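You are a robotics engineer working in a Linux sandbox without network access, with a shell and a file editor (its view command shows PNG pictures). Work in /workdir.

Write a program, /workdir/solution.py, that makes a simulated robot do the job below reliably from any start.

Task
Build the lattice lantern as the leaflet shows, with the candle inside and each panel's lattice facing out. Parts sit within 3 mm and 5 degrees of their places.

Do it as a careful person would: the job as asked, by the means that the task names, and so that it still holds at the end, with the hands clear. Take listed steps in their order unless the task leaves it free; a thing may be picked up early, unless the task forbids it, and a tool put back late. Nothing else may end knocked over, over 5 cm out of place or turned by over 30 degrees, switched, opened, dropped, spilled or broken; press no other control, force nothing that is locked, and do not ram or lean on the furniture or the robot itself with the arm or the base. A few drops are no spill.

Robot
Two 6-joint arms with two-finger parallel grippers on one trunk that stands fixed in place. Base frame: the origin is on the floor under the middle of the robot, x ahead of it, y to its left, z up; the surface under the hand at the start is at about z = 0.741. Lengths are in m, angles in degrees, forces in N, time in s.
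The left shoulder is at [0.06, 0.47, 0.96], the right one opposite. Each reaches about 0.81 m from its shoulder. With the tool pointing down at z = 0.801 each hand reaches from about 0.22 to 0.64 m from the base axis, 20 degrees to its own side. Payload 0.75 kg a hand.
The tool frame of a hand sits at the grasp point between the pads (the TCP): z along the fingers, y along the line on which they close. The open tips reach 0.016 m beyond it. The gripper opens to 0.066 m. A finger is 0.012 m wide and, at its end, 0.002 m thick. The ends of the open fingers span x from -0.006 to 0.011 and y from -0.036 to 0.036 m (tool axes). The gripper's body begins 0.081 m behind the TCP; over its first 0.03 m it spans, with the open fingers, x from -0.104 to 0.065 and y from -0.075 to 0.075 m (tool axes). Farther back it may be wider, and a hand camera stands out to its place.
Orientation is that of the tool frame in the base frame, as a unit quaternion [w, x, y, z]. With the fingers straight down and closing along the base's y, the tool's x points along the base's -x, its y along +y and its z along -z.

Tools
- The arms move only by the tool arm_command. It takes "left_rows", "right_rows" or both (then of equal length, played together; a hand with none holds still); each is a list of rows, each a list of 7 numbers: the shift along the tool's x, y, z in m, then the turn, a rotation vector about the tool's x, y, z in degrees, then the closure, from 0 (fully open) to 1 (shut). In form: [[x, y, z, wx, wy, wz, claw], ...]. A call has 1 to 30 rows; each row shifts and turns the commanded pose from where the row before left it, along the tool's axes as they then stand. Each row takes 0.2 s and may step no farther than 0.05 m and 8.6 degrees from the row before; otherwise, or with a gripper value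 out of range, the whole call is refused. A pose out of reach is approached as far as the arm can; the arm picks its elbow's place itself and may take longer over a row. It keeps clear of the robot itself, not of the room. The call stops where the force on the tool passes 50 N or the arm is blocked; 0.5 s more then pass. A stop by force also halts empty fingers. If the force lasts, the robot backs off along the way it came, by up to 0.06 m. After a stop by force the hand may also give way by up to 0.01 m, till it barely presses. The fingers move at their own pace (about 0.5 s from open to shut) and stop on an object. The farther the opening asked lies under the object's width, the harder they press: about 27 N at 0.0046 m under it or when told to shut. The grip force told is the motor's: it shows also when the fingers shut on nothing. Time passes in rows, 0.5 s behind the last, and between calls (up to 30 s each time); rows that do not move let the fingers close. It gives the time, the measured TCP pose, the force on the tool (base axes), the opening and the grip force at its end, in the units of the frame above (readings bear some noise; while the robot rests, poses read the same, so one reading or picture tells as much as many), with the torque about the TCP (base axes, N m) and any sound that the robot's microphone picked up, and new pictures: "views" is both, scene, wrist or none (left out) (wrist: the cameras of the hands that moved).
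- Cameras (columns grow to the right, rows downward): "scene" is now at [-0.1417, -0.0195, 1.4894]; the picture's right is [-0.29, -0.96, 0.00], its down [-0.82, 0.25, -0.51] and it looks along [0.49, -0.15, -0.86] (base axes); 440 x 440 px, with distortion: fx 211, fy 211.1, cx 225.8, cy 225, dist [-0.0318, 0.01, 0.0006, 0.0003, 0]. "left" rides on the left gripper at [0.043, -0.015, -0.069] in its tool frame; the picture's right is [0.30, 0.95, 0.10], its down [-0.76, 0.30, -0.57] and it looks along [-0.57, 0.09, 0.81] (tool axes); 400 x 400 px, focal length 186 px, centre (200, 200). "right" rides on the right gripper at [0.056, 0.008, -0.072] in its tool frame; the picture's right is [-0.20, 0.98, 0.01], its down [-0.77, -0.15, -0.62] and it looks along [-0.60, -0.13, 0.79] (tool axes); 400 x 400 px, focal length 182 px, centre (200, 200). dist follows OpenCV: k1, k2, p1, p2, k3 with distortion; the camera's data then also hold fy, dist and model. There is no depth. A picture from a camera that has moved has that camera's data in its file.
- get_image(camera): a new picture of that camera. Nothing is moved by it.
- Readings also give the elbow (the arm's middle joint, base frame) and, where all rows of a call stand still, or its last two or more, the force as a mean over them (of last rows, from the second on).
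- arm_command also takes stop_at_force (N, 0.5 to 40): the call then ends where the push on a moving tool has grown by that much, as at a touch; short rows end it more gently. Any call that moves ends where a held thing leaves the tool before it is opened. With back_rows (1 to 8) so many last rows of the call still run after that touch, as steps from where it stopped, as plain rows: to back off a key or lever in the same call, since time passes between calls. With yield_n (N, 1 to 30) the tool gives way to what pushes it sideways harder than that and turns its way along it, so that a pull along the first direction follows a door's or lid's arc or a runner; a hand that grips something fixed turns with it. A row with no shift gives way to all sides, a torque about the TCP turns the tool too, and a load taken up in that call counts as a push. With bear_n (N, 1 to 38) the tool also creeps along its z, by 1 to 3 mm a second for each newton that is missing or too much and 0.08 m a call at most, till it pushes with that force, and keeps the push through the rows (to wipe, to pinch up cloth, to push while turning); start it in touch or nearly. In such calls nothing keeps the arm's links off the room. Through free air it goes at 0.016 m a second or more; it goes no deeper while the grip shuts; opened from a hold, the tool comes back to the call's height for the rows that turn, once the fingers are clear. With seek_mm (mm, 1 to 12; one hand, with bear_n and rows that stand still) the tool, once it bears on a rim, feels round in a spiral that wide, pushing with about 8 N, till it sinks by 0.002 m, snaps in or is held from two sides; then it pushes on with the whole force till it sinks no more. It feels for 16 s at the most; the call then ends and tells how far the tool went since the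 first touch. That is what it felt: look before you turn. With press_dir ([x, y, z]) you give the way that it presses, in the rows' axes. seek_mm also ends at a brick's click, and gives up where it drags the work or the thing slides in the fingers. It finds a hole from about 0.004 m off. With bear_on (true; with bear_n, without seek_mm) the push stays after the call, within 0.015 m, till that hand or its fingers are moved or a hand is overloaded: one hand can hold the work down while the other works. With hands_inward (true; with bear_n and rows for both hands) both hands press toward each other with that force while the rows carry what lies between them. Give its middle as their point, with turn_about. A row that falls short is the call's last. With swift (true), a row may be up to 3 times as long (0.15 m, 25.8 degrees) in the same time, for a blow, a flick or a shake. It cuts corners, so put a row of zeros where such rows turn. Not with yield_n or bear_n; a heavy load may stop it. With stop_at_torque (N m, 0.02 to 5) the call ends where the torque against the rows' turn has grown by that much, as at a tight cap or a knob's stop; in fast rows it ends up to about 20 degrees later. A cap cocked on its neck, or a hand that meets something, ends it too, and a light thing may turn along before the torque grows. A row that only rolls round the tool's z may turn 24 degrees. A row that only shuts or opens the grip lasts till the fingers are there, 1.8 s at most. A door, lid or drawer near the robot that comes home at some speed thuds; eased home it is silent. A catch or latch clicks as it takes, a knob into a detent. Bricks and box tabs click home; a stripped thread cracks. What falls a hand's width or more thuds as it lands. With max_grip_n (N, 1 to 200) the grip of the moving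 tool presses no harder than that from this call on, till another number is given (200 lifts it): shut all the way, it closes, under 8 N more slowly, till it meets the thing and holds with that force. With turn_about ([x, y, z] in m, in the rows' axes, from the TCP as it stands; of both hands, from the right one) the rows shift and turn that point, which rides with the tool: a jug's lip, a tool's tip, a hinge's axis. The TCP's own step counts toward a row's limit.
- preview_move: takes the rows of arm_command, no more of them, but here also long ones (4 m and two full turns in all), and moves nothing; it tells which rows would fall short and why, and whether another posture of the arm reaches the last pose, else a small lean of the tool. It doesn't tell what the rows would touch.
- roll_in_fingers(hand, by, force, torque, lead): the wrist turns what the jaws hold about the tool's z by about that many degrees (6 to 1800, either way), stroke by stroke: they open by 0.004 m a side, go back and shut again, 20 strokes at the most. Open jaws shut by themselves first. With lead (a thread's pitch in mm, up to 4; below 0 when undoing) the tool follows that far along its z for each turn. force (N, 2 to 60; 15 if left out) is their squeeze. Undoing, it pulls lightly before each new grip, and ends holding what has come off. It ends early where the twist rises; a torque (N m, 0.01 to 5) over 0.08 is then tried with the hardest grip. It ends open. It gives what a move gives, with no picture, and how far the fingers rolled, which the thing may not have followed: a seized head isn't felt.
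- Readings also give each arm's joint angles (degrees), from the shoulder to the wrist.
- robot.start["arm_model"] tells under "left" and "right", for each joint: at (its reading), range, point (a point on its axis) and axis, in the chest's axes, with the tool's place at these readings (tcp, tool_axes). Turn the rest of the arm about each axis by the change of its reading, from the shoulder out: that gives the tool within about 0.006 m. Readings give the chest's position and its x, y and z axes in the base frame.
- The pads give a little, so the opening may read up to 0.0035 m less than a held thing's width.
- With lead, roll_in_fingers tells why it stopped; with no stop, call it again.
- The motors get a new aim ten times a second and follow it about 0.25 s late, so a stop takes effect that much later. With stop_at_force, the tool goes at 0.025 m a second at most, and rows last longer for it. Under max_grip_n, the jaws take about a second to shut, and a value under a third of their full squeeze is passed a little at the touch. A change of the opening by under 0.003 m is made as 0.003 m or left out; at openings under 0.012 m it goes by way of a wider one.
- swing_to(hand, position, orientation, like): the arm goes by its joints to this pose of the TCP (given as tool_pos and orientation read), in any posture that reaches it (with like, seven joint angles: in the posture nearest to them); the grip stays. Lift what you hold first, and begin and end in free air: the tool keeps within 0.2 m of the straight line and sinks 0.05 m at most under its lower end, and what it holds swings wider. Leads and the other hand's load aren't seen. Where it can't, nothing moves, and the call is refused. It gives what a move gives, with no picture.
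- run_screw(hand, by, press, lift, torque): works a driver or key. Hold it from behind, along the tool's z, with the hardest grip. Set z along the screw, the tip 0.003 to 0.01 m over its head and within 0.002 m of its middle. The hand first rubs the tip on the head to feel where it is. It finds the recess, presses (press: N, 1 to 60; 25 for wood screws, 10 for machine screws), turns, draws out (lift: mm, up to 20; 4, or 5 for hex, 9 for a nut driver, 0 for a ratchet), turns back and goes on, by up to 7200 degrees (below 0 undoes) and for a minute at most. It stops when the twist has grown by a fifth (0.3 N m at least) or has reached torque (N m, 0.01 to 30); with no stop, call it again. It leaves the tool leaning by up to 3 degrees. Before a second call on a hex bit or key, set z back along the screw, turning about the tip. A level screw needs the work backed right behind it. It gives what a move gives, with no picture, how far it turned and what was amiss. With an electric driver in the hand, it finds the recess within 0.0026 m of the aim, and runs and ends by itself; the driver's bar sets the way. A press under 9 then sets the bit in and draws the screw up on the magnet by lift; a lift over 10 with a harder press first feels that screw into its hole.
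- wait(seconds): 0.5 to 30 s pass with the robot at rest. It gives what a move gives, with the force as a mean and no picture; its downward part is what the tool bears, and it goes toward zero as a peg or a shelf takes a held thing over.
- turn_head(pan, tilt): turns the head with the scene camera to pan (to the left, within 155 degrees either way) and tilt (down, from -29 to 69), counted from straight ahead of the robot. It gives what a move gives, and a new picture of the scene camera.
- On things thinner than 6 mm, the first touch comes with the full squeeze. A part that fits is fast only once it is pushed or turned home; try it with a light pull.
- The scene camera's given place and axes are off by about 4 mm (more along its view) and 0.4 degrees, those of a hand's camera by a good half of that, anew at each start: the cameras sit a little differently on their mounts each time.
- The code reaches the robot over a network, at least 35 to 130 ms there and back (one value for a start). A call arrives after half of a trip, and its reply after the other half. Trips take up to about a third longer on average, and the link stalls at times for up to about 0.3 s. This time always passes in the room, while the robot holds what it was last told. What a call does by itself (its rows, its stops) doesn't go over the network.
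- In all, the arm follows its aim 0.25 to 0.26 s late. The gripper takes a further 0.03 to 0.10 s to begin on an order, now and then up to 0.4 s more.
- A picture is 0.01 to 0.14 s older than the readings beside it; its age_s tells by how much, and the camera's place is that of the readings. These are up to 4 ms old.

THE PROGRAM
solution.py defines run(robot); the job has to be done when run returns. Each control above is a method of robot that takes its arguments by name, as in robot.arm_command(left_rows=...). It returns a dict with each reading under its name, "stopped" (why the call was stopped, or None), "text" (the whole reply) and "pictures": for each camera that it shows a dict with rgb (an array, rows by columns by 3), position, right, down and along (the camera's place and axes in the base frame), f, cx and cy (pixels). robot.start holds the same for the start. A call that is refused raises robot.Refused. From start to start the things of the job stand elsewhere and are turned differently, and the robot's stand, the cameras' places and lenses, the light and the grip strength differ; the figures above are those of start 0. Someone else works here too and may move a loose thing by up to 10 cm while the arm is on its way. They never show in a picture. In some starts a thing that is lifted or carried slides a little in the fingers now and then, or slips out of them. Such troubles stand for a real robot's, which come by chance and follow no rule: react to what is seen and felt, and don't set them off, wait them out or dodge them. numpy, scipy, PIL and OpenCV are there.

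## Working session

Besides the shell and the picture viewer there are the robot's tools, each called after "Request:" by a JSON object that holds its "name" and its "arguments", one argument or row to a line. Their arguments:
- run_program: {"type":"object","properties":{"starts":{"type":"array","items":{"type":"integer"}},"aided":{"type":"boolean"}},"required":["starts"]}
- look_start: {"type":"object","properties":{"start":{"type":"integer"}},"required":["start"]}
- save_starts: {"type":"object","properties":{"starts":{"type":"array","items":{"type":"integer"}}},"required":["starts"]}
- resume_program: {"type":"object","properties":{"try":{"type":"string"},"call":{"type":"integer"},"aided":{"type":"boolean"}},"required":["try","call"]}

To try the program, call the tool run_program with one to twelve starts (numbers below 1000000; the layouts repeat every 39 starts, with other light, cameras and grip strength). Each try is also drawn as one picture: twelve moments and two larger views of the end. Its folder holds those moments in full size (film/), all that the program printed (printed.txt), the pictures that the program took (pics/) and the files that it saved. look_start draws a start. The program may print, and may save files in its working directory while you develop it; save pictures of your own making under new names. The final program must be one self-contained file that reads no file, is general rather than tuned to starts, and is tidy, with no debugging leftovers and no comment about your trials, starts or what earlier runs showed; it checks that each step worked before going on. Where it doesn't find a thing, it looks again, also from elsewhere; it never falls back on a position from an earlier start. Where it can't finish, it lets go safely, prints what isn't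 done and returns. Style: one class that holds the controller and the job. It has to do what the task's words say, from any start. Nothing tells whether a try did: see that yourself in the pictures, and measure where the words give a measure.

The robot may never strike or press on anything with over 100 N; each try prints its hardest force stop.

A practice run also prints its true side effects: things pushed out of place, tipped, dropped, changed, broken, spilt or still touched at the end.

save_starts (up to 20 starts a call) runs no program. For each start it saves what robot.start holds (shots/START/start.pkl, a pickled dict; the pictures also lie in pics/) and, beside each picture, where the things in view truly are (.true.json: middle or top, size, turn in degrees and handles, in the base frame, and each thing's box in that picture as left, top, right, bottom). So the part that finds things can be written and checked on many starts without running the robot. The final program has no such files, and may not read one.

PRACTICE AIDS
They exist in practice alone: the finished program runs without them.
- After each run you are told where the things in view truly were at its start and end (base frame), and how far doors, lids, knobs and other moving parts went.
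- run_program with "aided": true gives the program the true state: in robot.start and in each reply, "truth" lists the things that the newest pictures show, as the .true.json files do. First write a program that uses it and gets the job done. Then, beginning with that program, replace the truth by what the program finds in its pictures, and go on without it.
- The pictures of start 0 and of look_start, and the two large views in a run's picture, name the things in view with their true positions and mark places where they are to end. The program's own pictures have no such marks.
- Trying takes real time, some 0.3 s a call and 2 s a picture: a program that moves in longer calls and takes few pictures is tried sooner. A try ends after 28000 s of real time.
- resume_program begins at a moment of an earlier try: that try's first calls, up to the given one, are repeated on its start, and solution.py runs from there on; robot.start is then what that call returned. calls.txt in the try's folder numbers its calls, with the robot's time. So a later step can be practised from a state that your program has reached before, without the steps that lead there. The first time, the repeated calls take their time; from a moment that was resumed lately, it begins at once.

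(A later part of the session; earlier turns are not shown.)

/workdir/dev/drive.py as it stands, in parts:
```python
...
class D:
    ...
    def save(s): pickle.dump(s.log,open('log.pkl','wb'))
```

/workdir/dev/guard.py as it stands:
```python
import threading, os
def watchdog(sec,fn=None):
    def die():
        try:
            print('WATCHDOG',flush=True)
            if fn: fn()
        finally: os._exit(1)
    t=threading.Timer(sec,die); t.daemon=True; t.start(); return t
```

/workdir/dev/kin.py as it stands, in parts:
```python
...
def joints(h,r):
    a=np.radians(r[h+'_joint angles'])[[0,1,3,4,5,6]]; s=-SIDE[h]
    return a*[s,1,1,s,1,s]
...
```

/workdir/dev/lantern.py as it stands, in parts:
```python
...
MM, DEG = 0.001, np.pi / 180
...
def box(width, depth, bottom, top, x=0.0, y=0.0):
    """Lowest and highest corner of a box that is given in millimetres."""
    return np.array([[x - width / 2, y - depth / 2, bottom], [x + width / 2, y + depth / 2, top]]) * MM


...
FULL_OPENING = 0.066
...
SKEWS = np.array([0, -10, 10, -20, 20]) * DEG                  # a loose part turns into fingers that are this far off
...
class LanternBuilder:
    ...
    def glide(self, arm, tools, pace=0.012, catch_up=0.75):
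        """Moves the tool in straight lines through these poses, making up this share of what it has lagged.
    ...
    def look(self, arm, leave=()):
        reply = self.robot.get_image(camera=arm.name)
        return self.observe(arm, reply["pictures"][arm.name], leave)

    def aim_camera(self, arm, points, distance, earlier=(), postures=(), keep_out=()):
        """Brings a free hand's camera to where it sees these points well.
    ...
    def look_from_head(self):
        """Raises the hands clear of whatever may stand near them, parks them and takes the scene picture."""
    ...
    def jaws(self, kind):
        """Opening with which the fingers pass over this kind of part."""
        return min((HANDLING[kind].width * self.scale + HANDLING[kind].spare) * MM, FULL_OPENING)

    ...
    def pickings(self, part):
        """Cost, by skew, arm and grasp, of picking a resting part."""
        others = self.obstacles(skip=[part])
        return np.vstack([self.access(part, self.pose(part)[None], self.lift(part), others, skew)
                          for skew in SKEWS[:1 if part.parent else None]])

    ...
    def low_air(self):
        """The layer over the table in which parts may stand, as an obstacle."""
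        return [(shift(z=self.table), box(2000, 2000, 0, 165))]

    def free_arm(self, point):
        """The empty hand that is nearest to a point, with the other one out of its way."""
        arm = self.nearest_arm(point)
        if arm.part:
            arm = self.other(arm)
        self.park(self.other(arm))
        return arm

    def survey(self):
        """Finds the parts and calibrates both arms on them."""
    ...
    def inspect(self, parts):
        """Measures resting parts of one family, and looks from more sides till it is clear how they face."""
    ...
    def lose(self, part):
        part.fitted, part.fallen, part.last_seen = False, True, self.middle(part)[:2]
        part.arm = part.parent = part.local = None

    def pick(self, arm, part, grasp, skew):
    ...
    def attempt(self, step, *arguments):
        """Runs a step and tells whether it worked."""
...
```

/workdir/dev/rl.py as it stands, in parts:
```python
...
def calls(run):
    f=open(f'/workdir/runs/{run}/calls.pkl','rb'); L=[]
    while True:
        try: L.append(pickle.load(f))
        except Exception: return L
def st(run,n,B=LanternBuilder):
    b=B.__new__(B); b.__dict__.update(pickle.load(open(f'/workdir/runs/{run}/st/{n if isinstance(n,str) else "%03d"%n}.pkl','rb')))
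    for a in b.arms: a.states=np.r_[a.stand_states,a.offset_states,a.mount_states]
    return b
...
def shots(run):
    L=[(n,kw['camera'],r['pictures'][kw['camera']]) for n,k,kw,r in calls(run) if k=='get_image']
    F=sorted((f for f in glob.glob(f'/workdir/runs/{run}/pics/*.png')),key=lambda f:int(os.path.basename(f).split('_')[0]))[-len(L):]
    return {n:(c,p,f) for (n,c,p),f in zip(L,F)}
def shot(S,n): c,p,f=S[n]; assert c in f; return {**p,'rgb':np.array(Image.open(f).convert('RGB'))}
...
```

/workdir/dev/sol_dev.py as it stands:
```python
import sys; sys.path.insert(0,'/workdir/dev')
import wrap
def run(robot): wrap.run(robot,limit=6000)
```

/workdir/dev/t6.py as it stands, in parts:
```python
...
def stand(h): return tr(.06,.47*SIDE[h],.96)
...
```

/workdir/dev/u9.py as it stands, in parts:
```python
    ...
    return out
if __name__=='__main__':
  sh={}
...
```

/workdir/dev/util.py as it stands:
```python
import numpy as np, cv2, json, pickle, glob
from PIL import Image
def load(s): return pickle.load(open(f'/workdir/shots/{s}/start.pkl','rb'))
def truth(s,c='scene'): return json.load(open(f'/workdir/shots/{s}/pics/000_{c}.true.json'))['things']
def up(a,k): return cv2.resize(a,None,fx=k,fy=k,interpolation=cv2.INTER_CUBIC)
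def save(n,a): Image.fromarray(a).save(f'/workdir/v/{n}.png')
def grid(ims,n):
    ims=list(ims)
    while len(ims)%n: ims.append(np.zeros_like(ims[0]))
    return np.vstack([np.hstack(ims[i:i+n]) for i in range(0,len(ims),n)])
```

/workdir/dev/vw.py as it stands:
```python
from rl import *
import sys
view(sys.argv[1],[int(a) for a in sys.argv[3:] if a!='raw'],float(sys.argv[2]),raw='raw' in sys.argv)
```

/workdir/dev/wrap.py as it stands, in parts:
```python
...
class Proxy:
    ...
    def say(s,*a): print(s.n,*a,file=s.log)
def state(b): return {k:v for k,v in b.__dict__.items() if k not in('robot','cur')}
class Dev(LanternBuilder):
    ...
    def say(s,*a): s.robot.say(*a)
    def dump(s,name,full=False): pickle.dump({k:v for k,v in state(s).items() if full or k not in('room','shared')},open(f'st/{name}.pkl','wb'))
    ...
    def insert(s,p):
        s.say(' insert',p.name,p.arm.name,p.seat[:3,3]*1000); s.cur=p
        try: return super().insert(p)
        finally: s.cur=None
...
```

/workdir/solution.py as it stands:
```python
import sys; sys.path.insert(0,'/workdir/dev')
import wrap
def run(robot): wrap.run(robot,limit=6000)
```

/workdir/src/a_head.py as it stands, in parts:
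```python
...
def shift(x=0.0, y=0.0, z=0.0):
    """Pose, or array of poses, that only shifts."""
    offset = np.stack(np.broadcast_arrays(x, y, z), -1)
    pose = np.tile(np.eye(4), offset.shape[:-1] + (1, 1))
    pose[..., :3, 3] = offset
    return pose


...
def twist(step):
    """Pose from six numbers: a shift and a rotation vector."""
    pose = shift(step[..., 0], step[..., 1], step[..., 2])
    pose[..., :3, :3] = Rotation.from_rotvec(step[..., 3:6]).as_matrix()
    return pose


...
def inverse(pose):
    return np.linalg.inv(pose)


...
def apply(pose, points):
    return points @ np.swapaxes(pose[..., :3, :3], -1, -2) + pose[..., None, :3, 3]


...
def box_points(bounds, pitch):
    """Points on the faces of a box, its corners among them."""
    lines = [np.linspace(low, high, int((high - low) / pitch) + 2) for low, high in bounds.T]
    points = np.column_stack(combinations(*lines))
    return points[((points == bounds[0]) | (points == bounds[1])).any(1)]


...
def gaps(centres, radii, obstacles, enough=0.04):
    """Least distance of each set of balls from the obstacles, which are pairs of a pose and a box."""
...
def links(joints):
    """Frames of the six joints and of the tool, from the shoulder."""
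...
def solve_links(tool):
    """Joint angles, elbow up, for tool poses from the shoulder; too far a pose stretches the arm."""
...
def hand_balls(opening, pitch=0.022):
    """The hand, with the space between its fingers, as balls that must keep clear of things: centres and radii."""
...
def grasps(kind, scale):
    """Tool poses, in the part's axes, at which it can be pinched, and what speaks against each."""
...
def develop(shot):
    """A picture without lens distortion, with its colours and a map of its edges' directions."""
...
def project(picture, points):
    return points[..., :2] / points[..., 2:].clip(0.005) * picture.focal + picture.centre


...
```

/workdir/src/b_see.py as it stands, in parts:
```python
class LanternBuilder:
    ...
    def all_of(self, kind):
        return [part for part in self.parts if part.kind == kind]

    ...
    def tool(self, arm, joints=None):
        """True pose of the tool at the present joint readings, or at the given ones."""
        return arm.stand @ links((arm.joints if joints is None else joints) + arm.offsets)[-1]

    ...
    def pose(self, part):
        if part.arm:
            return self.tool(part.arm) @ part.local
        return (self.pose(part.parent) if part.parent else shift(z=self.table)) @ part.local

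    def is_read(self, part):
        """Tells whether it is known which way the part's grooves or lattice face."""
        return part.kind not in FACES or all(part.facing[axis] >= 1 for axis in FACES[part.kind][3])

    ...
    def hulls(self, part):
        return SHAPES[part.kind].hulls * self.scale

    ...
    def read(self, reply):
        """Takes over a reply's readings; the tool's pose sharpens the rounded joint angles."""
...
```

```bash
cd /workdir/runs/018_start19; grep -n -v '      ' log.txt | sed -n 20,110p | cut -c1-170; ls st | grep step
```

```text
20:79    confirm candle 1 0.65 [326.1 267.8] 138.0
21:84   closed w=35.3 [-0.3  0.  -0.3  0.1 -0.  -0.1]
22:85  insert candle 1 left [ 0.   0.  16.7]
23:91   refit candle 1 0.49 [ 0.3 -0.1  0.3  0.4  0.1 -1.1]
24:91    confirm base 1 0.54 [336.8  59.5] 14.7 now [ 2.6  0.8 18.3  0.4  0.4 -1. ]
26:94   refit candle 1 0.52 [ 0.2  0.1 -0.1  0.8 -0.7 -0.8]
27:94    confirm base 1 0.54 [336.8  59.3] 14.7 now [-0.2  1.4 10.   1.  -0.5 -0.8]
28:99   refit candle 1 0.56 [-0.3 -0.  -0.5  0.2 -0.   0.2]
29:99    confirm base 1 0.52 [336.   59.7] 14.7 now [-0.2  0.7 -0.6  0.4 -0.1  0.5]
31:99   PECKS candle 1
32:103  check candle 1
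33:103   refit candle 1 0.65 [ 0.6  1.2 -0.2 -0.2 -0.8 -1.2]
34:103  placed candle 1
35:103 === step post cpu=17 s=0.9805 z=0.7340
36:110   refit holder 1 0.67 [ 0.5 -0.2  0.   0.   0.  -0.2]
37:110   refit post 1 0.44 [ -0.8  -0.1  -0.4   0.1  -0.1 175.2]
38:110   refit post 2 0.47 [ -0.4  -0.1  -0.5   0.1   0.  -89.5]
39:110   refit post 3 0.45 [ -0.7  -0.3  -0.4   0.2   0.1 169.1]
40:110   refit post 4 0.49 [ -0.9  -0.1  -0.1   0.2   0.6 107. ]
41:113   refit post 1 0.43 [-0.8 -0.1  0.2 -0.   0.   2. ]
42:113   refit post 2 0.48 [-0.  -0.1 -0.1 -0.1  0.   0.1]
43:113   refit post 3 0.45 [ 0.  -0.1 -0.   0.  -0.  -0.2]
44:113   refit post 4 0.47 [ 0.2  0.1  0.1  0.2 -0.  -2.3]
45:115   refit post 2 0.46 [-0.2 -0.   0.  -0.   0.   0.1]
46:115   refit post 3 0.45 [ 0.1 -0.1  0.1  0.1 -0.   0.3]
47:118    missed left post 4:1
48:118   refit post 3 0.46 [-0.1 -0.2  0.1 -0.1  0.1 -0. ]
49:118  pick post 4 left tilt 12 [  0.    0.  106.1] skew 0
50:121    missed left panel 2:1
51:121    confirm holder 1 0.47 [441.4 355.5] 159.4
52:126   closed w=18.7 [ 0.1  0.2 -0.   0.3  0.2  0.1]
53:127  insert post 4 left [ 51.  -51.    9.8]
54:132    missed left panel 4:1
55:132   refit post 4 0.47 [ 0.5 -0.7  0.3 -0.3 -0.4 -1.1]
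56:132    confirm base 1 0.55 [336.4  59.6] 14.5 now [ 2.1  0.2 24.9 -0.1 -0.7 -1. ]
58:135    missed left panel 4:1
59:135   refit post 4 0.46 [ 0.6  0.2 -0.4  0.  -0.2 -0.2]
60:135    confirm base 1 0.55 [336.4  59.7] 14.6 now [ 0.6  1.1 16.5  0.1 -0.2 -0.8]
62:140    missed left panel 4:1
63:140   refit post 4 0.46 [ 2.2  1.  -0.2  0.5 -1.1 -0.8]
64:140    confirm base 1 0.54 [336.4  59.7] 14.6 now [ 2.3  0.4 18.9  0.1 -1.9 -0.2]
66:143    missed right post 4:1
67:144   refit post 4 0.44 [-0.9  0.1 -0.4  0.2  1.2 -0.3]
68:144    confirm base 1 0.53 [336.3  59.5] 14.6 now [0.4 0.  6.2 0.1 1.  0.3]
71:145   PECKS post 2
72:149  check post 4
73:149   refit post 4 0.44 [ 0.4 -0.2 -0.3  0.  -0.2 -0.1]
74:149  placed post 4
75:149 === step post cpu=24 s=0.9806 z=0.7340
76:153    missed left handle 1:1
77:155   refit holder 1 0.59 [ 0.3 -0.2  0.   0.   0.  -0.1]
78:155  pick post 1 left tilt 0 [  0.   0. 105.] skew 0
79:159    missed left post 1:1 post 3:1
80:159    confirm holder 1 0.32 [441.1 351.4] 162.2
81:167 PRINT Trouble: the left hand has missed post 1
82:167 === step post cpu=25 s=0.9806 z=0.7340
83:170    missed left handle 1:1
84:172    missed left handle 1:2
85:172   refit holder 1 0.59 [ 0.1 -0.4  0.   0.   0.  -0.2]
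86:172  pick post 1 left tilt 0 [  0.   0. 105.] skew 0
87:176    missed left post 1:2 post 3:2
88:176    confirm holder 1 0.30 [441.3 351.7] 162.2
89:184 PRINT Trouble: the left hand has missed post 1
90:184 === step post cpu=26 s=0.9806 z=0.7340
91:187    missed left rail 2:1 handle 1:3
92:189    missed left handle 1:4
93:189   refit holder 1 0.58 [ 0.1 -0.   0.   0.   0.  -0.3]
94:189  pick post 1 left tilt 0 [  0.   0. 105.] skew 0
95:193    missed left post 1:3 post 3:3
96:193    confirm holder 1 0.32 [441.4 351.6] 162.2
97:200 PRINT Trouble: the left hand has missed post 1
98:200 === step post cpu=28 s=0.9807 z=0.7340
99:203    missed left rail 2:1 handle 1:5
100:205    missed left handle 1:6
101:205   refit holder 1 0.59 [ 0.3  0.   0.   0.   0.  -0.2]
102:205  pick post 1 left tilt 0 [  0.   0. 105.] skew 0
103:209    missed left post 1:4 post 3:4
104:209    confirm holder 1 0.30 [441.4 351.6] 162.1
105:217 PRINT Trouble: the left hand has missed post 1
106:217 === step post cpu=30 s=0.9807 z=0.7340
107:220    missed left handle 1:7
108:222    missed left handle 1:8
109:222   refit holder 1 0.60 [ 0.1 -0.   0.   0.   0.  -0.2]
110:222  pick post 1 left tilt 0 [  0.   0. 105.] skew 0
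111:226    missed left post 1:5 post 3:5
112:226    confirm holder 1 0.30 [441.2 351.5] 162.1
113:235 PRINT Trouble: the left hand has missed post 1
114:235 === step post cpu=31 s=0.9807 z=0.7340
115:238    missed left rail 2:1 handle 1:9
116:240    missed left handle 1:10
117:240   refit holder 1 0.60 [-0.1 -0.2  0.   0.   0.  -0.3]
step049.pkl
step070.pkl
step103.pkl
step149.pkl
step167.pkl
step184.pkl
step200.pkl
step217.pkl
step235.pkl
step251.pkl
step269.pkl
step288.pkl
step305.pkl
step323.pkl
step339.pkl
```

```bash
cd /workdir/dev; python vw.py 018_start19 1.1 121 153 155 159 170 172
```

```text
(no output)
```

View /workdir/v/a.png

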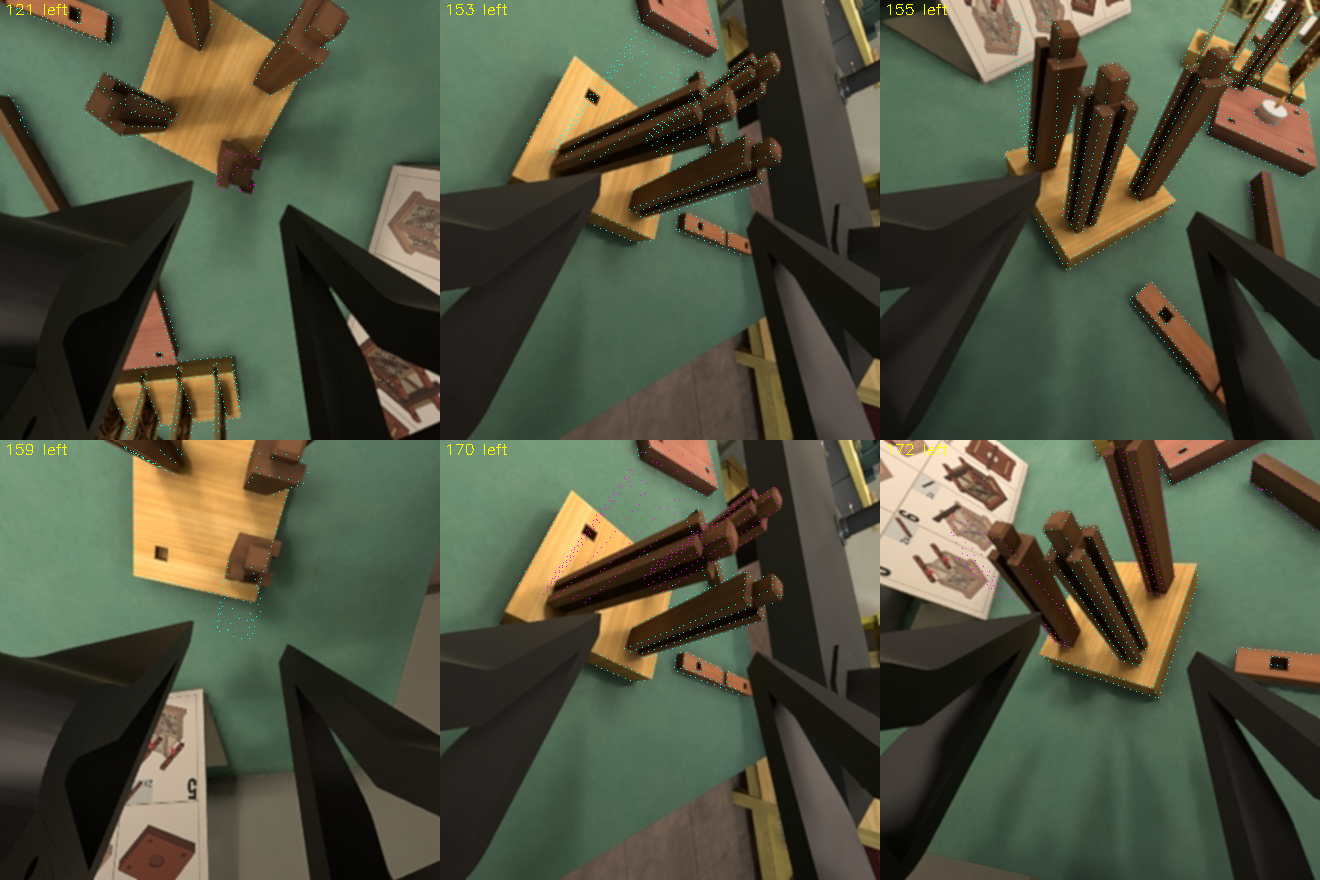

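```bash
cd /workdir/dev; cat y7.py; cat > q1.py <<'E'
from rl import *
run='018_start19'
L={n:(k,kw,r) for n,k,kw,r in calls(run)}
b=st(run,121); b.room=st(run,'step149').room
P1=[p for p in b.parts if p.name=='post 1'][0]
obs=[(b.pose(P1),h) for h in b.hulls(P1)]
b2=st(run,131) if os.path.exists(f'/workdir/runs/{run}/st/131.pkl') else st(run,132)
for n in range(119,156):
    k,kw,r=L[n]
    if k!='arm_command': print(n,k,kw); continue
    (h,rows),=kw.items(); arm=b.arms[h=='right_rows']
    b.read(L[n-1][2]); q=arm.joints.copy(); Q=[q]
    for row in np.array(rows):
        q=solve_links(links(q)[-1]@twist(np.r_[row[:3],row[3:6]*DEG])); Q.append(q)
    Q=np.array(Q); load=b2.arms[0].part if 127<=n<=145 and arm.name=='left' else None
    fr=[arm.stand@f for f in links(Q+arm.offsets)]
    c,rad=hand_balls(arm.opening,.008)
    g=gaps(apply(fr[-1],c),rad,obs,.2); gl=None
    if load: 
        pts=apply(load.local,np.vstack([box_points(x,.005) for x in b.hulls(load)])); gl=gaps(apply(fr[-1],pts),np.zeros(1),obs,.2).min()*1000
    print(n,h,len(rows),'hand %.0f'%(g.min()*1000),'load',gl,r[arm.name+'_force'],[l for l in r['text'].split('\n') if 'sound' in l or 'heard' in l])
E
python q1.py
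```

```text
from rl import *
import sys
run,a,c,ref=sys.argv[1],*map(int,sys.argv[2:5]); b=st(run,ref); C=calls(run)
for n,k,kw,r in C[a-1:c]:
    if k!='arm_command': print(n,k,kw); continue
    h=list(kw)[0][:-5]; arm=b.arms[h=='right']; b.read([x for x in C[:n-1] if x[1]!='get_image'][-1][3]); T=b.tool(arm); P=[]
    for row in kw[h+'_rows']: T=T@twist(np.r_[row[:3],np.array(row[3:6])*DEG]); P.append((T@PINCH)[:3,3]*1000)
    b.read(r); print(n,h,len(P),'w %.1f'%(r[h+'_width']*1000),'F',np.array(r[h+'_force']),'end',(b.tool(arm)@PINCH)[:3,3]*1000,arm.joints/DEG)
    if 'v' in sys.argv: print('      ',' '.join('%.0f,%.0f,%.0f'%tuple(p) for p in P))
print(*[(p.name,b.middle(p)*1000) for p in b.located() if p.kind==sys.argv[5]])Traceback (most recent call last):
  File "/workdir/dev/q1.py", line 12, in <module>
    b.read(L[n-1][2]); q=arm.joints.copy(); Q=[q]
    ~~~~~~^^^^^^^^^^^
  File "/workdir/dev/lantern.py", line 883, in read
    joints = np.delete(reply[f"{arm.name}_joint angles"], 2) * [mirror, 1, 1, mirror, 1, mirror] * DEG
                       ~~~~~^^^^^^^^^^^^^^^^^^^^^^^^^^^^
KeyError: 'left_joint angles'
```

```bash
cd /workdir/dev; sed -i "s/b.read(L\[n-1\]\[2\])/b.read([L[m][2] for m in range(1,n) if L[m][0]!='get_image'][-1])/" q1.py; python q1.py
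```

```text
119 left_rows 5 hand 93 load None [-3.0, 3.4, 1.1] []
120 left_rows 25 hand 62 load None [-1.1, 0.1, 1.7] []
121 get_image {'camera': 'left'}
122 left_rows 5 hand 65 load None [0.6, -1.4, 2.8] []
123 left_rows 6 hand 54 load None [2.6, -1.0, 3.1] []
124 left_rows 6 hand 48 load None [2.0, -1.2, 3.3] []
125 left_rows 4 hand 47 load None [2.0, -2.1, 2.8] []
126 left_rows 5 hand 47 load None [0.8, -0.9, 2.6] []
127 left_rows 8 hand 47 load 46.89642564549042 [0.3, 0.1, -5.9] []
128 left_rows 30 hand 53 load 46.60189875958718 [-4.5, 6.1, 0.9] []
129 left_rows 6 hand 200 load 200.0 [-5.8, 8.5, 0.2] []
130 right_rows 18 hand 200 load None [-6.5, -1.5, 3.9] []
131 get_image {'camera': 'right'}
132 get_image {'camera': 'left'}
133 left_rows 5 hand 200 load 200.0 [-0.5, 0.0, 2.6] []
134 get_image {'camera': 'right'}
135 get_image {'camera': 'left'}
136 left_rows 5 hand 200 load 200.0 [0.9, -2.1, 1.7] []
137 left_rows 10 hand 200 load 200.0 [2.3, -3.4, 10.1] []
138 left_rows 7 hand 200 load 200.0 [-0.3, -0.2, -5.7] []
139 get_image {'camera': 'right'}
140 get_image {'camera': 'left'}
141 left_rows 5 hand 200 load 200.0 [8.8, -10.9, -0.5] []
142 left_rows 18 hand 200 load 200.0 [0.8, -0.7, 3.2] []
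143 get_image {'camera': 'right'}
144 get_image {'camera': 'left'}
145 left_rows 6 hand 200 load 200.0 [-7.4, 8.6, 1.8] []
146 left_rows 5 hand 200 load None [4.3, -4.8, 0.9] []
147 left_rows 10 hand 200 load None [-1.0, -0.6, -4.5] []
148 get_image {'camera': 'right'}
149 get_image {'camera': 'left'}
150 right_rows 18 hand 200 load None [5.2, 0.8, 2.5] []
151 left_rows 26 hand 34 load None [-9.9, -2.7, 1.7] []
152 left_rows 5 hand 28 load None [2.2, 0.9, 0.1] []
153 get_image {'camera': 'left'}
154 left_rows 22 hand 27 load None [2.0, 1.4, 2.8] []
155 get_image {'camera': 'left'}
```

```bash
cd /workdir/runs; grep -H -i "slipped\|leaves\|left the\|thud" */printed.txt */log.txt | cut -c1-220 | head -20; cat 017_start22/printed.txt | head -5; grep -n -i "left\b.*tool\|slip" 017_start22/calls.txt | head -3; tail -5 017_start22/calls.txt | cut -c1-200
```

```text
014_start9/printed.txt:605 Trouble: the left arm was stopped: stopped in row 6 (left hand): the held thing left the tool; the commanded pose is now the measured one
014_start9/printed.txt:605 Trouble: handle 1 has slipped out of the fingers
017_start22/printed.txt:Trouble: the right arm was stopped: stopped in row 4 (right hand): the held thing left the tool; the commanded pose is now the measured one
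017_start22/printed.txt:Trouble: panel 1 has slipped out of the fingers
010_start6/log.txt:823    !! arm_command None ["left joints allow a turn about the tool's z of: [50.0, -290.0]", 'heard: thud']
014_start9/log.txt:605    !! arm_command stopped in row 6 (left hand): the held thing left the tool; the commanded pose is now the measured one ["left joints allow a turn about the tool's z of: [250.0, -90.0]", 'stopped 
014_start9/log.txt:605 PRINT Trouble: the left arm was stopped: stopped in row 6 (left hand): the held thing left the tool; the commanded pose is now the measured one
014_start9/log.txt:605 PRINT Trouble: handle 1 has slipped out of the fingers
Trouble: the right arm was stopped: stopped in row 4 (right hand): the held thing left the tool; the commanded pose is now the measured one
Trouble: panel 1 has slipped out of the fingers
Trouble: panel 1 cannot be brought to a seat
Trouble: panel 1 cannot be brought to a seat
Trouble: panel 1 cannot be brought to a seat
498 1166.8 s arm_command
499 1166.9 s get_image
500 1171.2 s arm_command
501 1171.3 s get_image
502 1177.7 s arm_command
```

```bash
cd /workdir/runs; grep -n -B8 -A14 "605    !!" 014_start9/log.txt | cut -c1-200; cd ../dev; python - <<'E'
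from rl import *
C=calls('014_start9')
for n,k,kw,r in C[598:607]:
    if k=='arm_command': print(n,len(list(kw.values())[0]),r['clock'],r['left_tool_pos'],r['left_width'],r['left_grasp_force'])
print(C[604][3]['text'])
E
```

```text
307-584   refit rail 2 0.52 [ 0.2 -0.  -0.  -0.1 -0.1 -0.1]
308-584  placed rail 2
309-584 === step handle cpu=59 s=0.9889 z=0.7409
310-590   refit handle 1 0.50 [-0.  -0.3  0.   0.   0.   0. ]
311-591  pick handle 1 left tilt 48 [29.7  0.  14.9] skew 0
312-595    confirm handle 1 0.56 [561.8 -29.6] 172.3
313-603   closed w=10.8 [ 0.8 -0.6  0.3  0.1 -0.3  0.2]
314-604  insert handle 1 left [  0.    0.  134.5]
315:605    !! arm_command stopped in row 6 (left hand): the held thing left the tool; the commanded pose is now the measured one ["left joints allow a turn about the tool's z of: [250.0, -90.0]", 'sto
316-605 PRINT Trouble: the left arm was stopped: stopped in row 6 (left hand): the held thing left the tool; the commanded pose is now the measured one
317-605 === step handle cpu=60 s=0.9889 z=0.7410
318-605 PRINT Trouble: handle 1 has slipped out of the fingers
319-605 === step handle cpu=60 s=0.9889 z=0.7410
320-608   detect handle 1 scene 0.19 [545.7 -14.3]
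321-608   detect handle 1 scene 0.23 [541.5 -20.1]
322-608   detect handle 1 scene 0.14 [535.4  -7.8]
323-608   detect handle 1 scene 0.31 [553.7  -0.8]
324-612   refit handle 1 0.54 [ 2.7  0.  -5.4  0.  -1.  -0. ]
325-612 PRINT Trouble: handle 1 cannot be brought to a seat
326-612 === step handle cpu=63 s=0.9889 z=0.7410
327-616   refit handle 1 0.55 [ 0.  0.  0.  0. -0.  0.]
328-616 PRINT Trouble: handle 1 cannot be brought to a seat
329-616 === step handle cpu=63 s=0.9889 z=0.7410
599 7 1366.0 [0.5134, -0.0273, 0.7719] 0.0278 0.1
600 4 1367.4 [0.5188, -0.0303, 0.7661] 0.0278 0.2
601 6 1369.2 [0.5204, -0.029, 0.7676] 0.0278 0.1
602 5 1370.9 [0.5193, -0.0293, 0.7657] 0.0278 0.1
603 5 1372.7 [0.5191, -0.0297, 0.7657] 0.0108 33.2
604 7 1374.7 [0.5177, -0.0288, 0.795] 0.0108 33.1
605 30 1376.8 [0.5274, -0.0383, 0.8937] 0.0 25.6
606 9 1379.2 [0.5256, -0.0402, 1.0114] 0.0 25.9
607 25 1384.8 [0.358, 0.4211, 1.0876] 0.0 25.5
clock: 1376.8
left_tool_pos: [0.5274, -0.0383, 0.8937]
left_orientation: [0.442, 0.046, 0.893, -0.078]
left_force: [-5.8, 10.8, 0.5]
left_wrist_torque: [-0.06, 0.07, -0.05]
left_width: 0.0
left_grasp_force: 25.6
left_joint angles: [56.6, 53.4, 0.0, 51.7, -52.3, 44.4, 79.6]
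left_elbow: [0.2121, 0.2388, 1.091]
right_tool_pos: [0.3583, -0.4209, 1.0879]
right_orientation: [0.01, 0.0, 1.0, 0.002]
right_force: [2.3, 0.6, 3.2]
right_wrist_torque: [-0.01, 0.27, 0.01]
right_width: 0.066
right_grasp_force: 0.0
right_joint angles: [9.4, -11.4, 0.0, 97.2, 0.0, 93.0, 9.4]
right_elbow: [0.0592, -0.4701, 1.266]
left joints allow a turn about the tool's z of: [250.0, -90.0]
chest position: [-0.0001, -0.0001, 0.96]
chest axes: [[1.0, 0.0, 0.0], [0.0, 1.0, 0.0], [0.0, 0.0, 1.0]]
head pan, tilt: [4.2, 50.1]
stopped in row 6 (left hand): the held thing left the tool; the commanded pose is now the measured one
```

View /workdir/runs/017_start22/film.png

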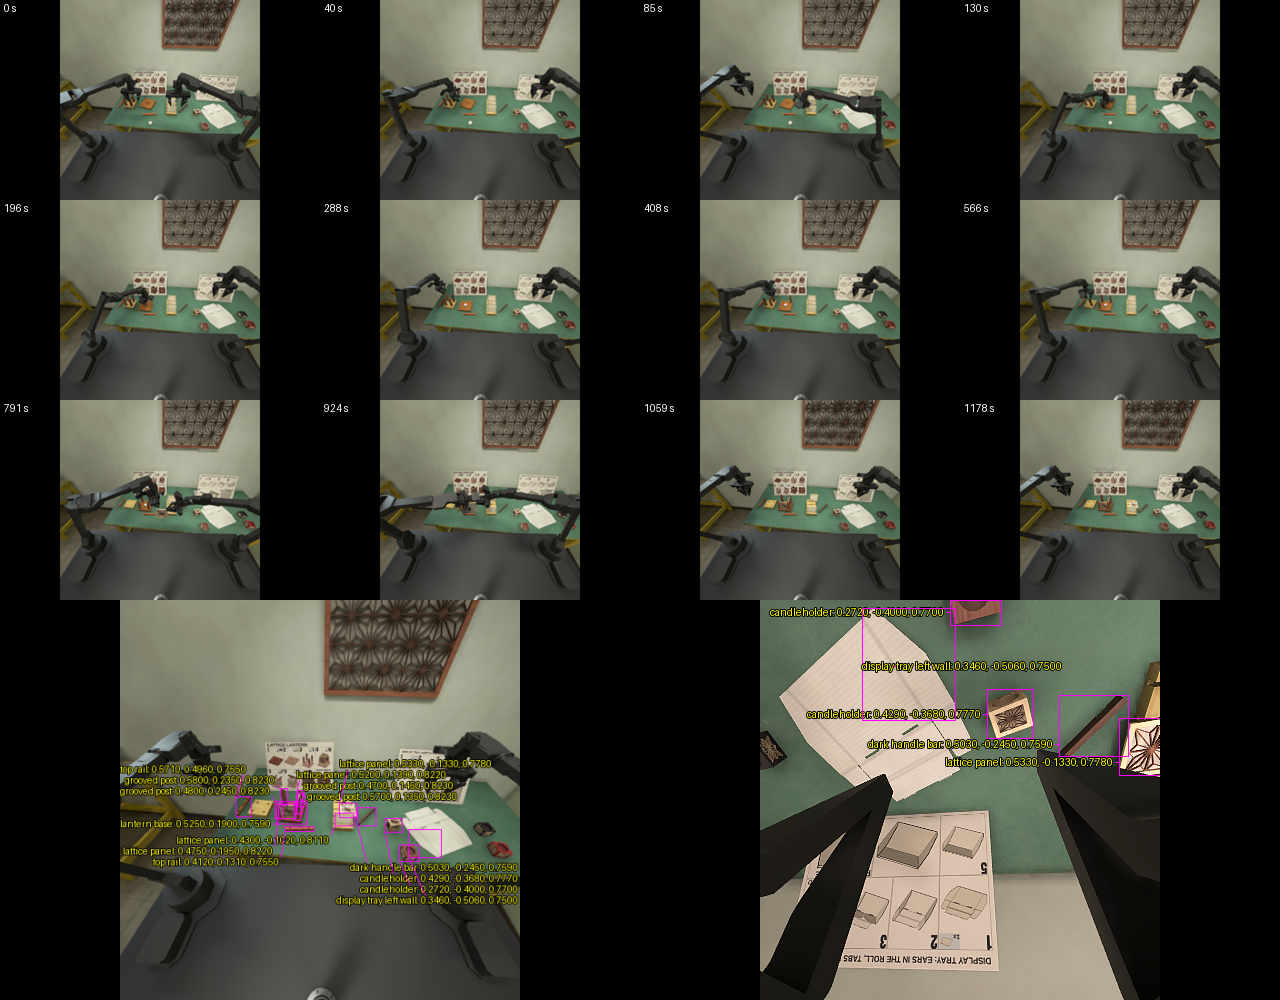

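```bash
cd /workdir/dev; cat > sol_drop.py <<'E'
import sys; sys.path.insert(0,'/workdir/dev')
import wrap
from wrap import *
class B(wrap.Dev):
    def drop(s,kind):
        parts=[p for p in s.all_of(kind) if not p.fallen]
        parts=[p for p in parts if p.parent is None][:1] or parts
        s.inspect(parts)
        parts=[p for p in parts if s.is_read(p)]
        s.rng.shuffle(parts)
        for p in parts:
            c=s.pickings(p)
            if np.isfinite(c.min()): break
        else: raise RuntimeError('no pick')
        k,h,g=np.unravel_index(c.argmin(),c.shape); arm=s.arms[h]
        s.pick(arm,p,s.grasps(p)[0][g],SKEWS[k])
        d=np.r_[s.rng.normal(0,.008,2),s.rng.uniform(.0,.05)]
        s.glide(arm,shift(*d)@s.tool(arm)@twist(np.r_[0,0,0,s.rng.normal(0,4*DEG,3)]))
        arm.closure=1-s.jaws(kind)/FULL_OPENING
        s.attempt(s.glide,arm,shift(*s.rng.normal(0,.02,2),.05)@s.tool(arm))
        arm.part=None; s.lose(p); s.say('DROPPED',p.name,p.last_seen*1000,d*1000)
        s.look_from_head()
        t=np.r_[p.last_seen,s.table+.02]; arm=s.free_arm(t); pics=[]; ns=[]
        for i in range(6):
            s.aim_camera(arm,t+box_points(box(120,120,10,11),.06),.22,pics,keep_out=s.low_air()); pics.append(s.look(arm)); ns.append(s.robot.n)
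        pickle.dump((state(s),s.parts.index(p),ns,[(q.eye,q.hands) for q in pics]),open('st/drop%03d.pkl'%s.robot.n,'wb'))
    def build(s):
        s.rng=np.random.default_rng(int(s.robot.start['left_tool_pos'][0]*1e4))
        s.survey()
        for kind in ['post','panel','handle','candle','post','panel','rail','post','panel','post','panel']:
            s.attempt(s.drop,kind)
def run(robot): wrap.run(robot,B,limit=4000)
E
cp sol_drop.py ../solution.py; python -c "import ast;ast.parse(open('sol_drop.py').read())"
```

```text
(no output)
```

Request:
{"name": "run_program", "arguments": {
  "starts": [2,7,22,12],
  "aided": true
}}

```text
start 2: the program ran to its end; ended at 1141 s after 437 calls; force stops 0; side effects: none; picture: runs/021_start2/film.png
truly, at the start (base frame, m): lantern base middle [0.439, 0.037, 0.755], turned 111.0 degrees; grooved post middle [0.533, 0.254, 0.832], turned -91.0 degrees; grooved post middle [0.607, 0.269, 0.832], turned 12.0 degrees; grooved post middle [0.549, 0.18, 0.832], turned 179.0 degrees; grooved post middle [0.622, 0.196, 0.832], turned -77.0 degrees; lattice panel middle [0.378, -0.18, 0.812], turned 91.0 degrees; lattice panel middle [0.438, -0.179, 0.812], turned 91.0 degrees; lattice panel middle [0.497, -0.178, 0.812], turned 91.0 degrees; lattice panel middle [0.557, -0.177, 0.812], turned 91.0 degrees; battery candle middle [0.297, -0.172, 0.763], turned -155.0 degrees; top rail middle [0.524, -0.308, 0.75], turned 14.0 degrees; top rail middle [0.452, 0.292, 0.75], turned 54.0 degrees; dark handle bar middle [0.34, 0.335, 0.755], turned -105.0 degrees; post holder middle [0.578, 0.225, 0.758], turned -78.0 degrees; panel holder middle [0.468, -0.179, 0.758], turned -89.0 degrees
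truly, at the end (base frame, m): lantern base middle [0.439, 0.037, 0.755], turned 111.0 degrees; grooved post middle [0.533, 0.263, 0.832], turned -83.0 degrees; grooved post middle [0.584, 0.271, 0.827], turned 1.0 degrees; grooved post middle [0.444, 0.159, 0.754], turned 94.0 degrees; grooved post middle [0.634, 0.199, 0.832], turned -81.0 degrees; lattice panel middle [0.321, -0.187, 0.782], turned 91.0 degrees; lattice panel middle [0.437, -0.175, 0.812], turned 91.0 degrees; lattice panel middle [0.497, -0.178, 0.812], turned 91.0 degrees; lattice panel middle [0.613, -0.158, 0.766], turned 92.0 degrees; battery candle middle [0.27, -0.17, 0.763], turned -158.0 degrees; top rail middle [0.524, -0.308, 0.75], turned 14.0 degrees; top rail middle [0.447, 0.293, 0.75], turned 37.0 degrees; dark handle bar middle [0.351, 0.265, 0.755], turned -103.0 degrees; panel holder middle [0.467, -0.179, 0.758], turned -89.0 degrees; candleholder middle [0.393, -0.471, 0.766], turned -88.0 degrees; leaflet middle [0.778, 0.0, 0.885], turned -91.0 degrees
truly, parts that move: display tray left wall turns from 90 (shut) to 0 (open) degrees: -0 at the start, -0 to -0 on the way, -0 at the end; display tray left ear turns from 90 (shut) to 0 (open) degrees: -0 at the start, -0 to -0 on the way, -0 at the end
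366 Trouble: the left hand has missed post 3
411 Trouble: holder 1 is not where it was
437 Trouble: rack 1 cannot be made out
fitted 0

start 7: the program ran to its end; ended at 1325 s after 497 calls; force stops 0; side effects: none; picture: runs/021_start7/film.png
truly, at the start (base frame, m): lantern base middle [0.398, 0.089, 0.743], turned -160.0 degrees; grooved post middle [0.423, 0.325, 0.815], turned -23.0 degrees; grooved post middle [0.493, 0.314, 0.815], turned -176.0 degrees; grooved post middle [0.412, 0.256, 0.815], turned 171.0 degrees; grooved post middle [0.481, 0.244, 0.815], turned -99.0 degrees; lattice panel middle [0.353, -0.157, 0.797], turned 107.0 degrees; lattice panel middle [0.407, -0.14, 0.797], turned 107.0 degrees; lattice panel middle [0.461, -0.124, 0.797], turned 107.0 degrees; lattice panel middle [0.514, -0.107, 0.797], turned 107.0 degrees; battery candle middle [0.548, 0.075, 0.751], turned 42.0 degrees; top rail middle [0.308, 0.37, 0.739], turned -94.0 degrees; top rail middle [0.373, -0.345, 0.739], turned 67.0 degrees; dark handle bar middle [0.421, 0.402, 0.743], turned 179.0 degrees; post holder middle [0.452, 0.285, 0.746], turned -99.0 degrees; panel holder middle [0.434, -0.132, 0.746], turned -73.0 degrees; leaflet middle [0.716, 0.074, 0.87], turned -86.0 degrees
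truly, at the end (base frame, m): lantern base middle [0.398, 0.089, 0.743], turned -160.0 degrees; grooved post middle [0.35, 0.331, 0.764], turned 171.0 degrees; grooved post middle [0.608, 0.345, 0.742], turned -42.0 degrees; grooved post middle [0.441, 0.2, 0.742], turned -99.0 degrees; grooved post middle [0.497, 0.242, 0.816], turned -100.0 degrees; lattice panel middle [0.353, -0.157, 0.797], turned 107.0 degrees; lattice panel middle [0.379, -0.046, 0.795], turned 110.0 degrees; lattice panel middle [0.46, -0.124, 0.797], turned 107.0 degrees; lattice panel middle [0.529, 0.008, 0.748], turned -173.0 degrees; battery candle middle [0.535, 0.083, 0.751], turned 38.0 degrees; top rail middle [0.308, 0.37, 0.739], turned -94.0 degrees; top rail middle [0.393, -0.372, 0.739], turned 53.0 degrees; dark handle bar middle [0.427, 0.375, 0.738], turned 178.0 degrees; panel holder middle [0.433, -0.132, 0.746], turned -73.0 degrees; leaflet middle [0.716, 0.074, 0.87], turned -86.0 degrees; post holder middle [0.453, 0.284, 0.746], turned -100.0 degrees
truly, parts that move: display tray left wall turns from 90 (shut) to 0 (open) degrees: -0 at the start, -0 to -0 on the way, -0 at the end; display tray left ear turns from 90 (shut) to 0 (open) degrees: -0 at the start, -0 to -0 on the way, -0 at the end
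445 Trouble: rack 1 cannot be made out
467 Trouble: it cannot be told which way post 2 faces
497 Trouble: rack 1 cannot be made out
fitted 0

start 22: the program ran to its end; ended at 1126 s after 462 calls; force stops 0; side effects: none; picture: runs/021_start22/film.png
truly, at the start (base frame, m): lantern base middle [0.561, 0.171, 0.759], turned -110.0 degrees; grooved post middle [0.517, 0.413, 0.829], turned 96.0 degrees; grooved post middle [0.584, 0.404, 0.829], turned 6.0 degrees; grooved post middle [0.508, 0.346, 0.829], turned -179.0 degrees; grooved post middle [0.575, 0.337, 0.829], turned 164.0 degrees; lattice panel middle [0.432, -0.101, 0.811], turned 87.0 degrees; lattice panel middle [0.486, -0.104, 0.811], turned 87.0 degrees; lattice panel middle [0.54, -0.107, 0.811], turned 87.0 degrees; lattice panel middle [0.594, -0.109, 0.811], turned 87.0 degrees; battery candle middle [0.304, 0.113, 0.767], turned -156.0 degrees; top rail middle [0.571, 0.496, 0.755], turned -10.0 degrees; top rail middle [0.412, 0.131, 0.755], turned -88.0 degrees; dark handle bar middle [0.503, -0.245, 0.759], turned 136.0 degrees; post holder middle [0.546, 0.375, 0.762], turned -98.0 degrees; panel holder middle [0.513, -0.105, 0.762], turned -93.0 degrees; candleholder middle [0.272, -0.4, 0.77], turned -89.0 degrees
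truly, at the end (base frame, m): lantern base middle [0.561, 0.171, 0.759], turned -110.0 degrees; grooved post middle [0.654, 0.344, 0.769], turned -4.0 degrees; grooved post middle [0.566, 0.461, 0.78], turned 83.0 degrees; grooved post middle [0.515, 0.413, 0.785], turned 174.0 degrees; grooved post middle [0.645, 0.292, 0.771], turned -110.0 degrees; lattice panel middle [0.495, 0.045, 0.751], turned 158.0 degrees; lattice panel middle [0.43, -0.093, 0.778], turned 73.0 degrees; lattice panel middle [0.545, -0.145, 0.778], turned 84.0 degrees; lattice panel middle [0.662, -0.096, 0.766], turned 88.0 degrees; battery candle middle [0.31, 0.129, 0.767], turned -152.0 degrees; top rail middle [0.571, 0.496, 0.755], turned -10.0 degrees; top rail middle [0.426, 0.133, 0.755], turned -79.0 degrees; dark handle bar middle [0.502, -0.242, 0.754], turned 132.0 degrees; candleholder middle [0.429, -0.368, 0.777], turned -79.0 degrees; candleholder middle [0.272, -0.4, 0.77], turned -89.0 degrees; display tray left ear middle [0.454, -0.466, 0.75], turned to -0.0 degrees (shut 90.0, open 0.0)
truly, parts that move: display tray left wall turns from 90 (shut) to 0 (open) degrees: -0 at the start, -0 to -0 on the way, -0 at the end; display tray left ear turns from 90 (shut) to 0 (open) degrees: -0 at the start, -0 to -0 on the way, -0 at the end; display tray inner wall turns from 90 (shut) to 0 (open) degrees: -0 at the start, -0 to -0 on the way, -0 at the end
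fitted 0

start 12: the program ran to its end; ended at 1103 s after 432 calls; force stops 0; side effects: none; picture: runs/021_start12/film.png
truly, at the start (base frame, m): lantern base middle [0.482, 0.046, 0.748], turned 5.0 degrees; grooved post middle [0.436, 0.37, 0.822], turned 116.0 degrees; grooved post middle [0.506, 0.387, 0.822], turned 117.0 degrees; grooved post middle [0.453, 0.299, 0.822], turned -72.0 degrees; grooved post middle [0.524, 0.316, 0.822], turned 0.0 degrees; lattice panel middle [0.348, -0.133, 0.803], turned 98.0 degrees; lattice panel middle [0.406, -0.126, 0.803], turned 98.0 degrees; lattice panel middle [0.464, -0.118, 0.803], turned 98.0 degrees; lattice panel middle [0.521, -0.111, 0.803], turned 98.0 degrees; battery candle middle [0.404, 0.154, 0.756], turned 167.0 degrees; top rail middle [0.292, 0.091, 0.743], turned 51.0 degrees; top rail middle [0.307, 0.3, 0.743], turned 142.0 degrees; dark handle bar middle [0.356, -0.338, 0.748], turned 65.0 degrees; panel holder middle [0.435, -0.122, 0.751], turned -82.0 degrees; post holder middle [0.48, 0.343, 0.751], turned -76.0 degrees
truly, at the end (base frame, m): lantern base middle [0.482, 0.046, 0.748], turned 5.0 degrees; grooved post middle [0.379, 0.392, 0.747], turned 24.0 degrees; grooved post middle [0.552, 0.47, 0.747], turned -171.0 degrees; grooved post middle [0.366, 0.315, 0.747], turned -101.0 degrees; grooved post middle [0.592, 0.386, 0.746], turned 158.0 degrees; lattice panel middle [0.348, -0.133, 0.803], turned 98.0 degrees; lattice panel middle [0.403, -0.126, 0.803], turned 98.0 degrees; lattice panel middle [0.465, -0.128, 0.776], turned 98.0 degrees; lattice panel middle [0.524, -0.11, 0.803], turned 98.0 degrees; battery candle middle [0.406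, 0.169, 0.756], turned 172.0 degrees; top rail middle [0.289, 0.074, 0.747], turned 57.0 degrees; top rail middle [0.307, 0.3, 0.743], turned 142.0 degrees; dark handle bar middle [0.351, -0.325, 0.748], turned 64.0 degrees; panel holder middle [0.435, -0.122, 0.751], turned -82.0 degrees; leaflet middle [0.724, 0.06, 0.877], turned -90.0 degrees; post holder middle [0.498, 0.339, 0.751], turned -87.0 degrees
truly, parts that move: display tray left wall turns from 90 (shut) to 0 (open) degrees: -0 at the start, -0 to -0 on the way, -0 at the end; display tray left ear turns from 90 (shut) to 0 (open) degrees: -0 at the start, -0 to -0 on the way, -0 at the end
279 Trouble: rack 1 cannot be made out
377 Trouble: rack 1 cannot be made out
403 Trouble: it cannot be told which way post 3 faces
432 Trouble: rack 1 cannot be made out
fitted 0
```

```bash
cd /workdir/dev; cp sol_dev.py ../solution.py; cat > dd.py <<'E'
from rl import *
def drops(pat='021_*'):
    for f in sorted(glob.glob(f'/workdir/runs/{pat}/st/drop*.pkl')):
        yield f.split('/')[3],int(f[-7:-4])
_S={}
def load(run,n,B=LanternBuilder):
    d,i,ns,eh=pickle.load(open(f'/workdir/runs/{run}/st/drop{n:03d}.pkl','rb')); b=B.__new__(B); b.__dict__.update(d)
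    if run not in _S: _S[run]=shots(run)
    S=_S[run]; pics=[]
    for m,(e,h) in zip(ns,eh):
        p=develop(shot(S,m)); p.eye,p.hands,p.camera=e,h,b.arms[S[m][0]=='right']; pics.append(p)
    return b,b.parts[i],pics
if __name__=='__main__':
    import sys
    ims=[]
    for run,n in drops():
        b,p,pics=load(run,n)
        if p.kind!=sys.argv[1]: continue
        t=np.r_[p.last_seen,b.table+.02]; q=pics[0]; u=project(q,apply(inverse(q.eye),t[None]))[0]
        im=cv2.getRectSubPix(q.rgb.astype(np.uint8),(300,300),tuple(map(float,u))); cv2.putText(im,f'{run[9:]} {n} {p.name}',(4,14),0,.5,(255,255,0)); cv2.circle(im,(150,150),2,(255,0,255)); ims.append(im)
    save('a',grid(ims,5))
E
python dd.py post; cp ../v/a.png ../v/b.png; python dd.py panel
```

```text
(no output)
```

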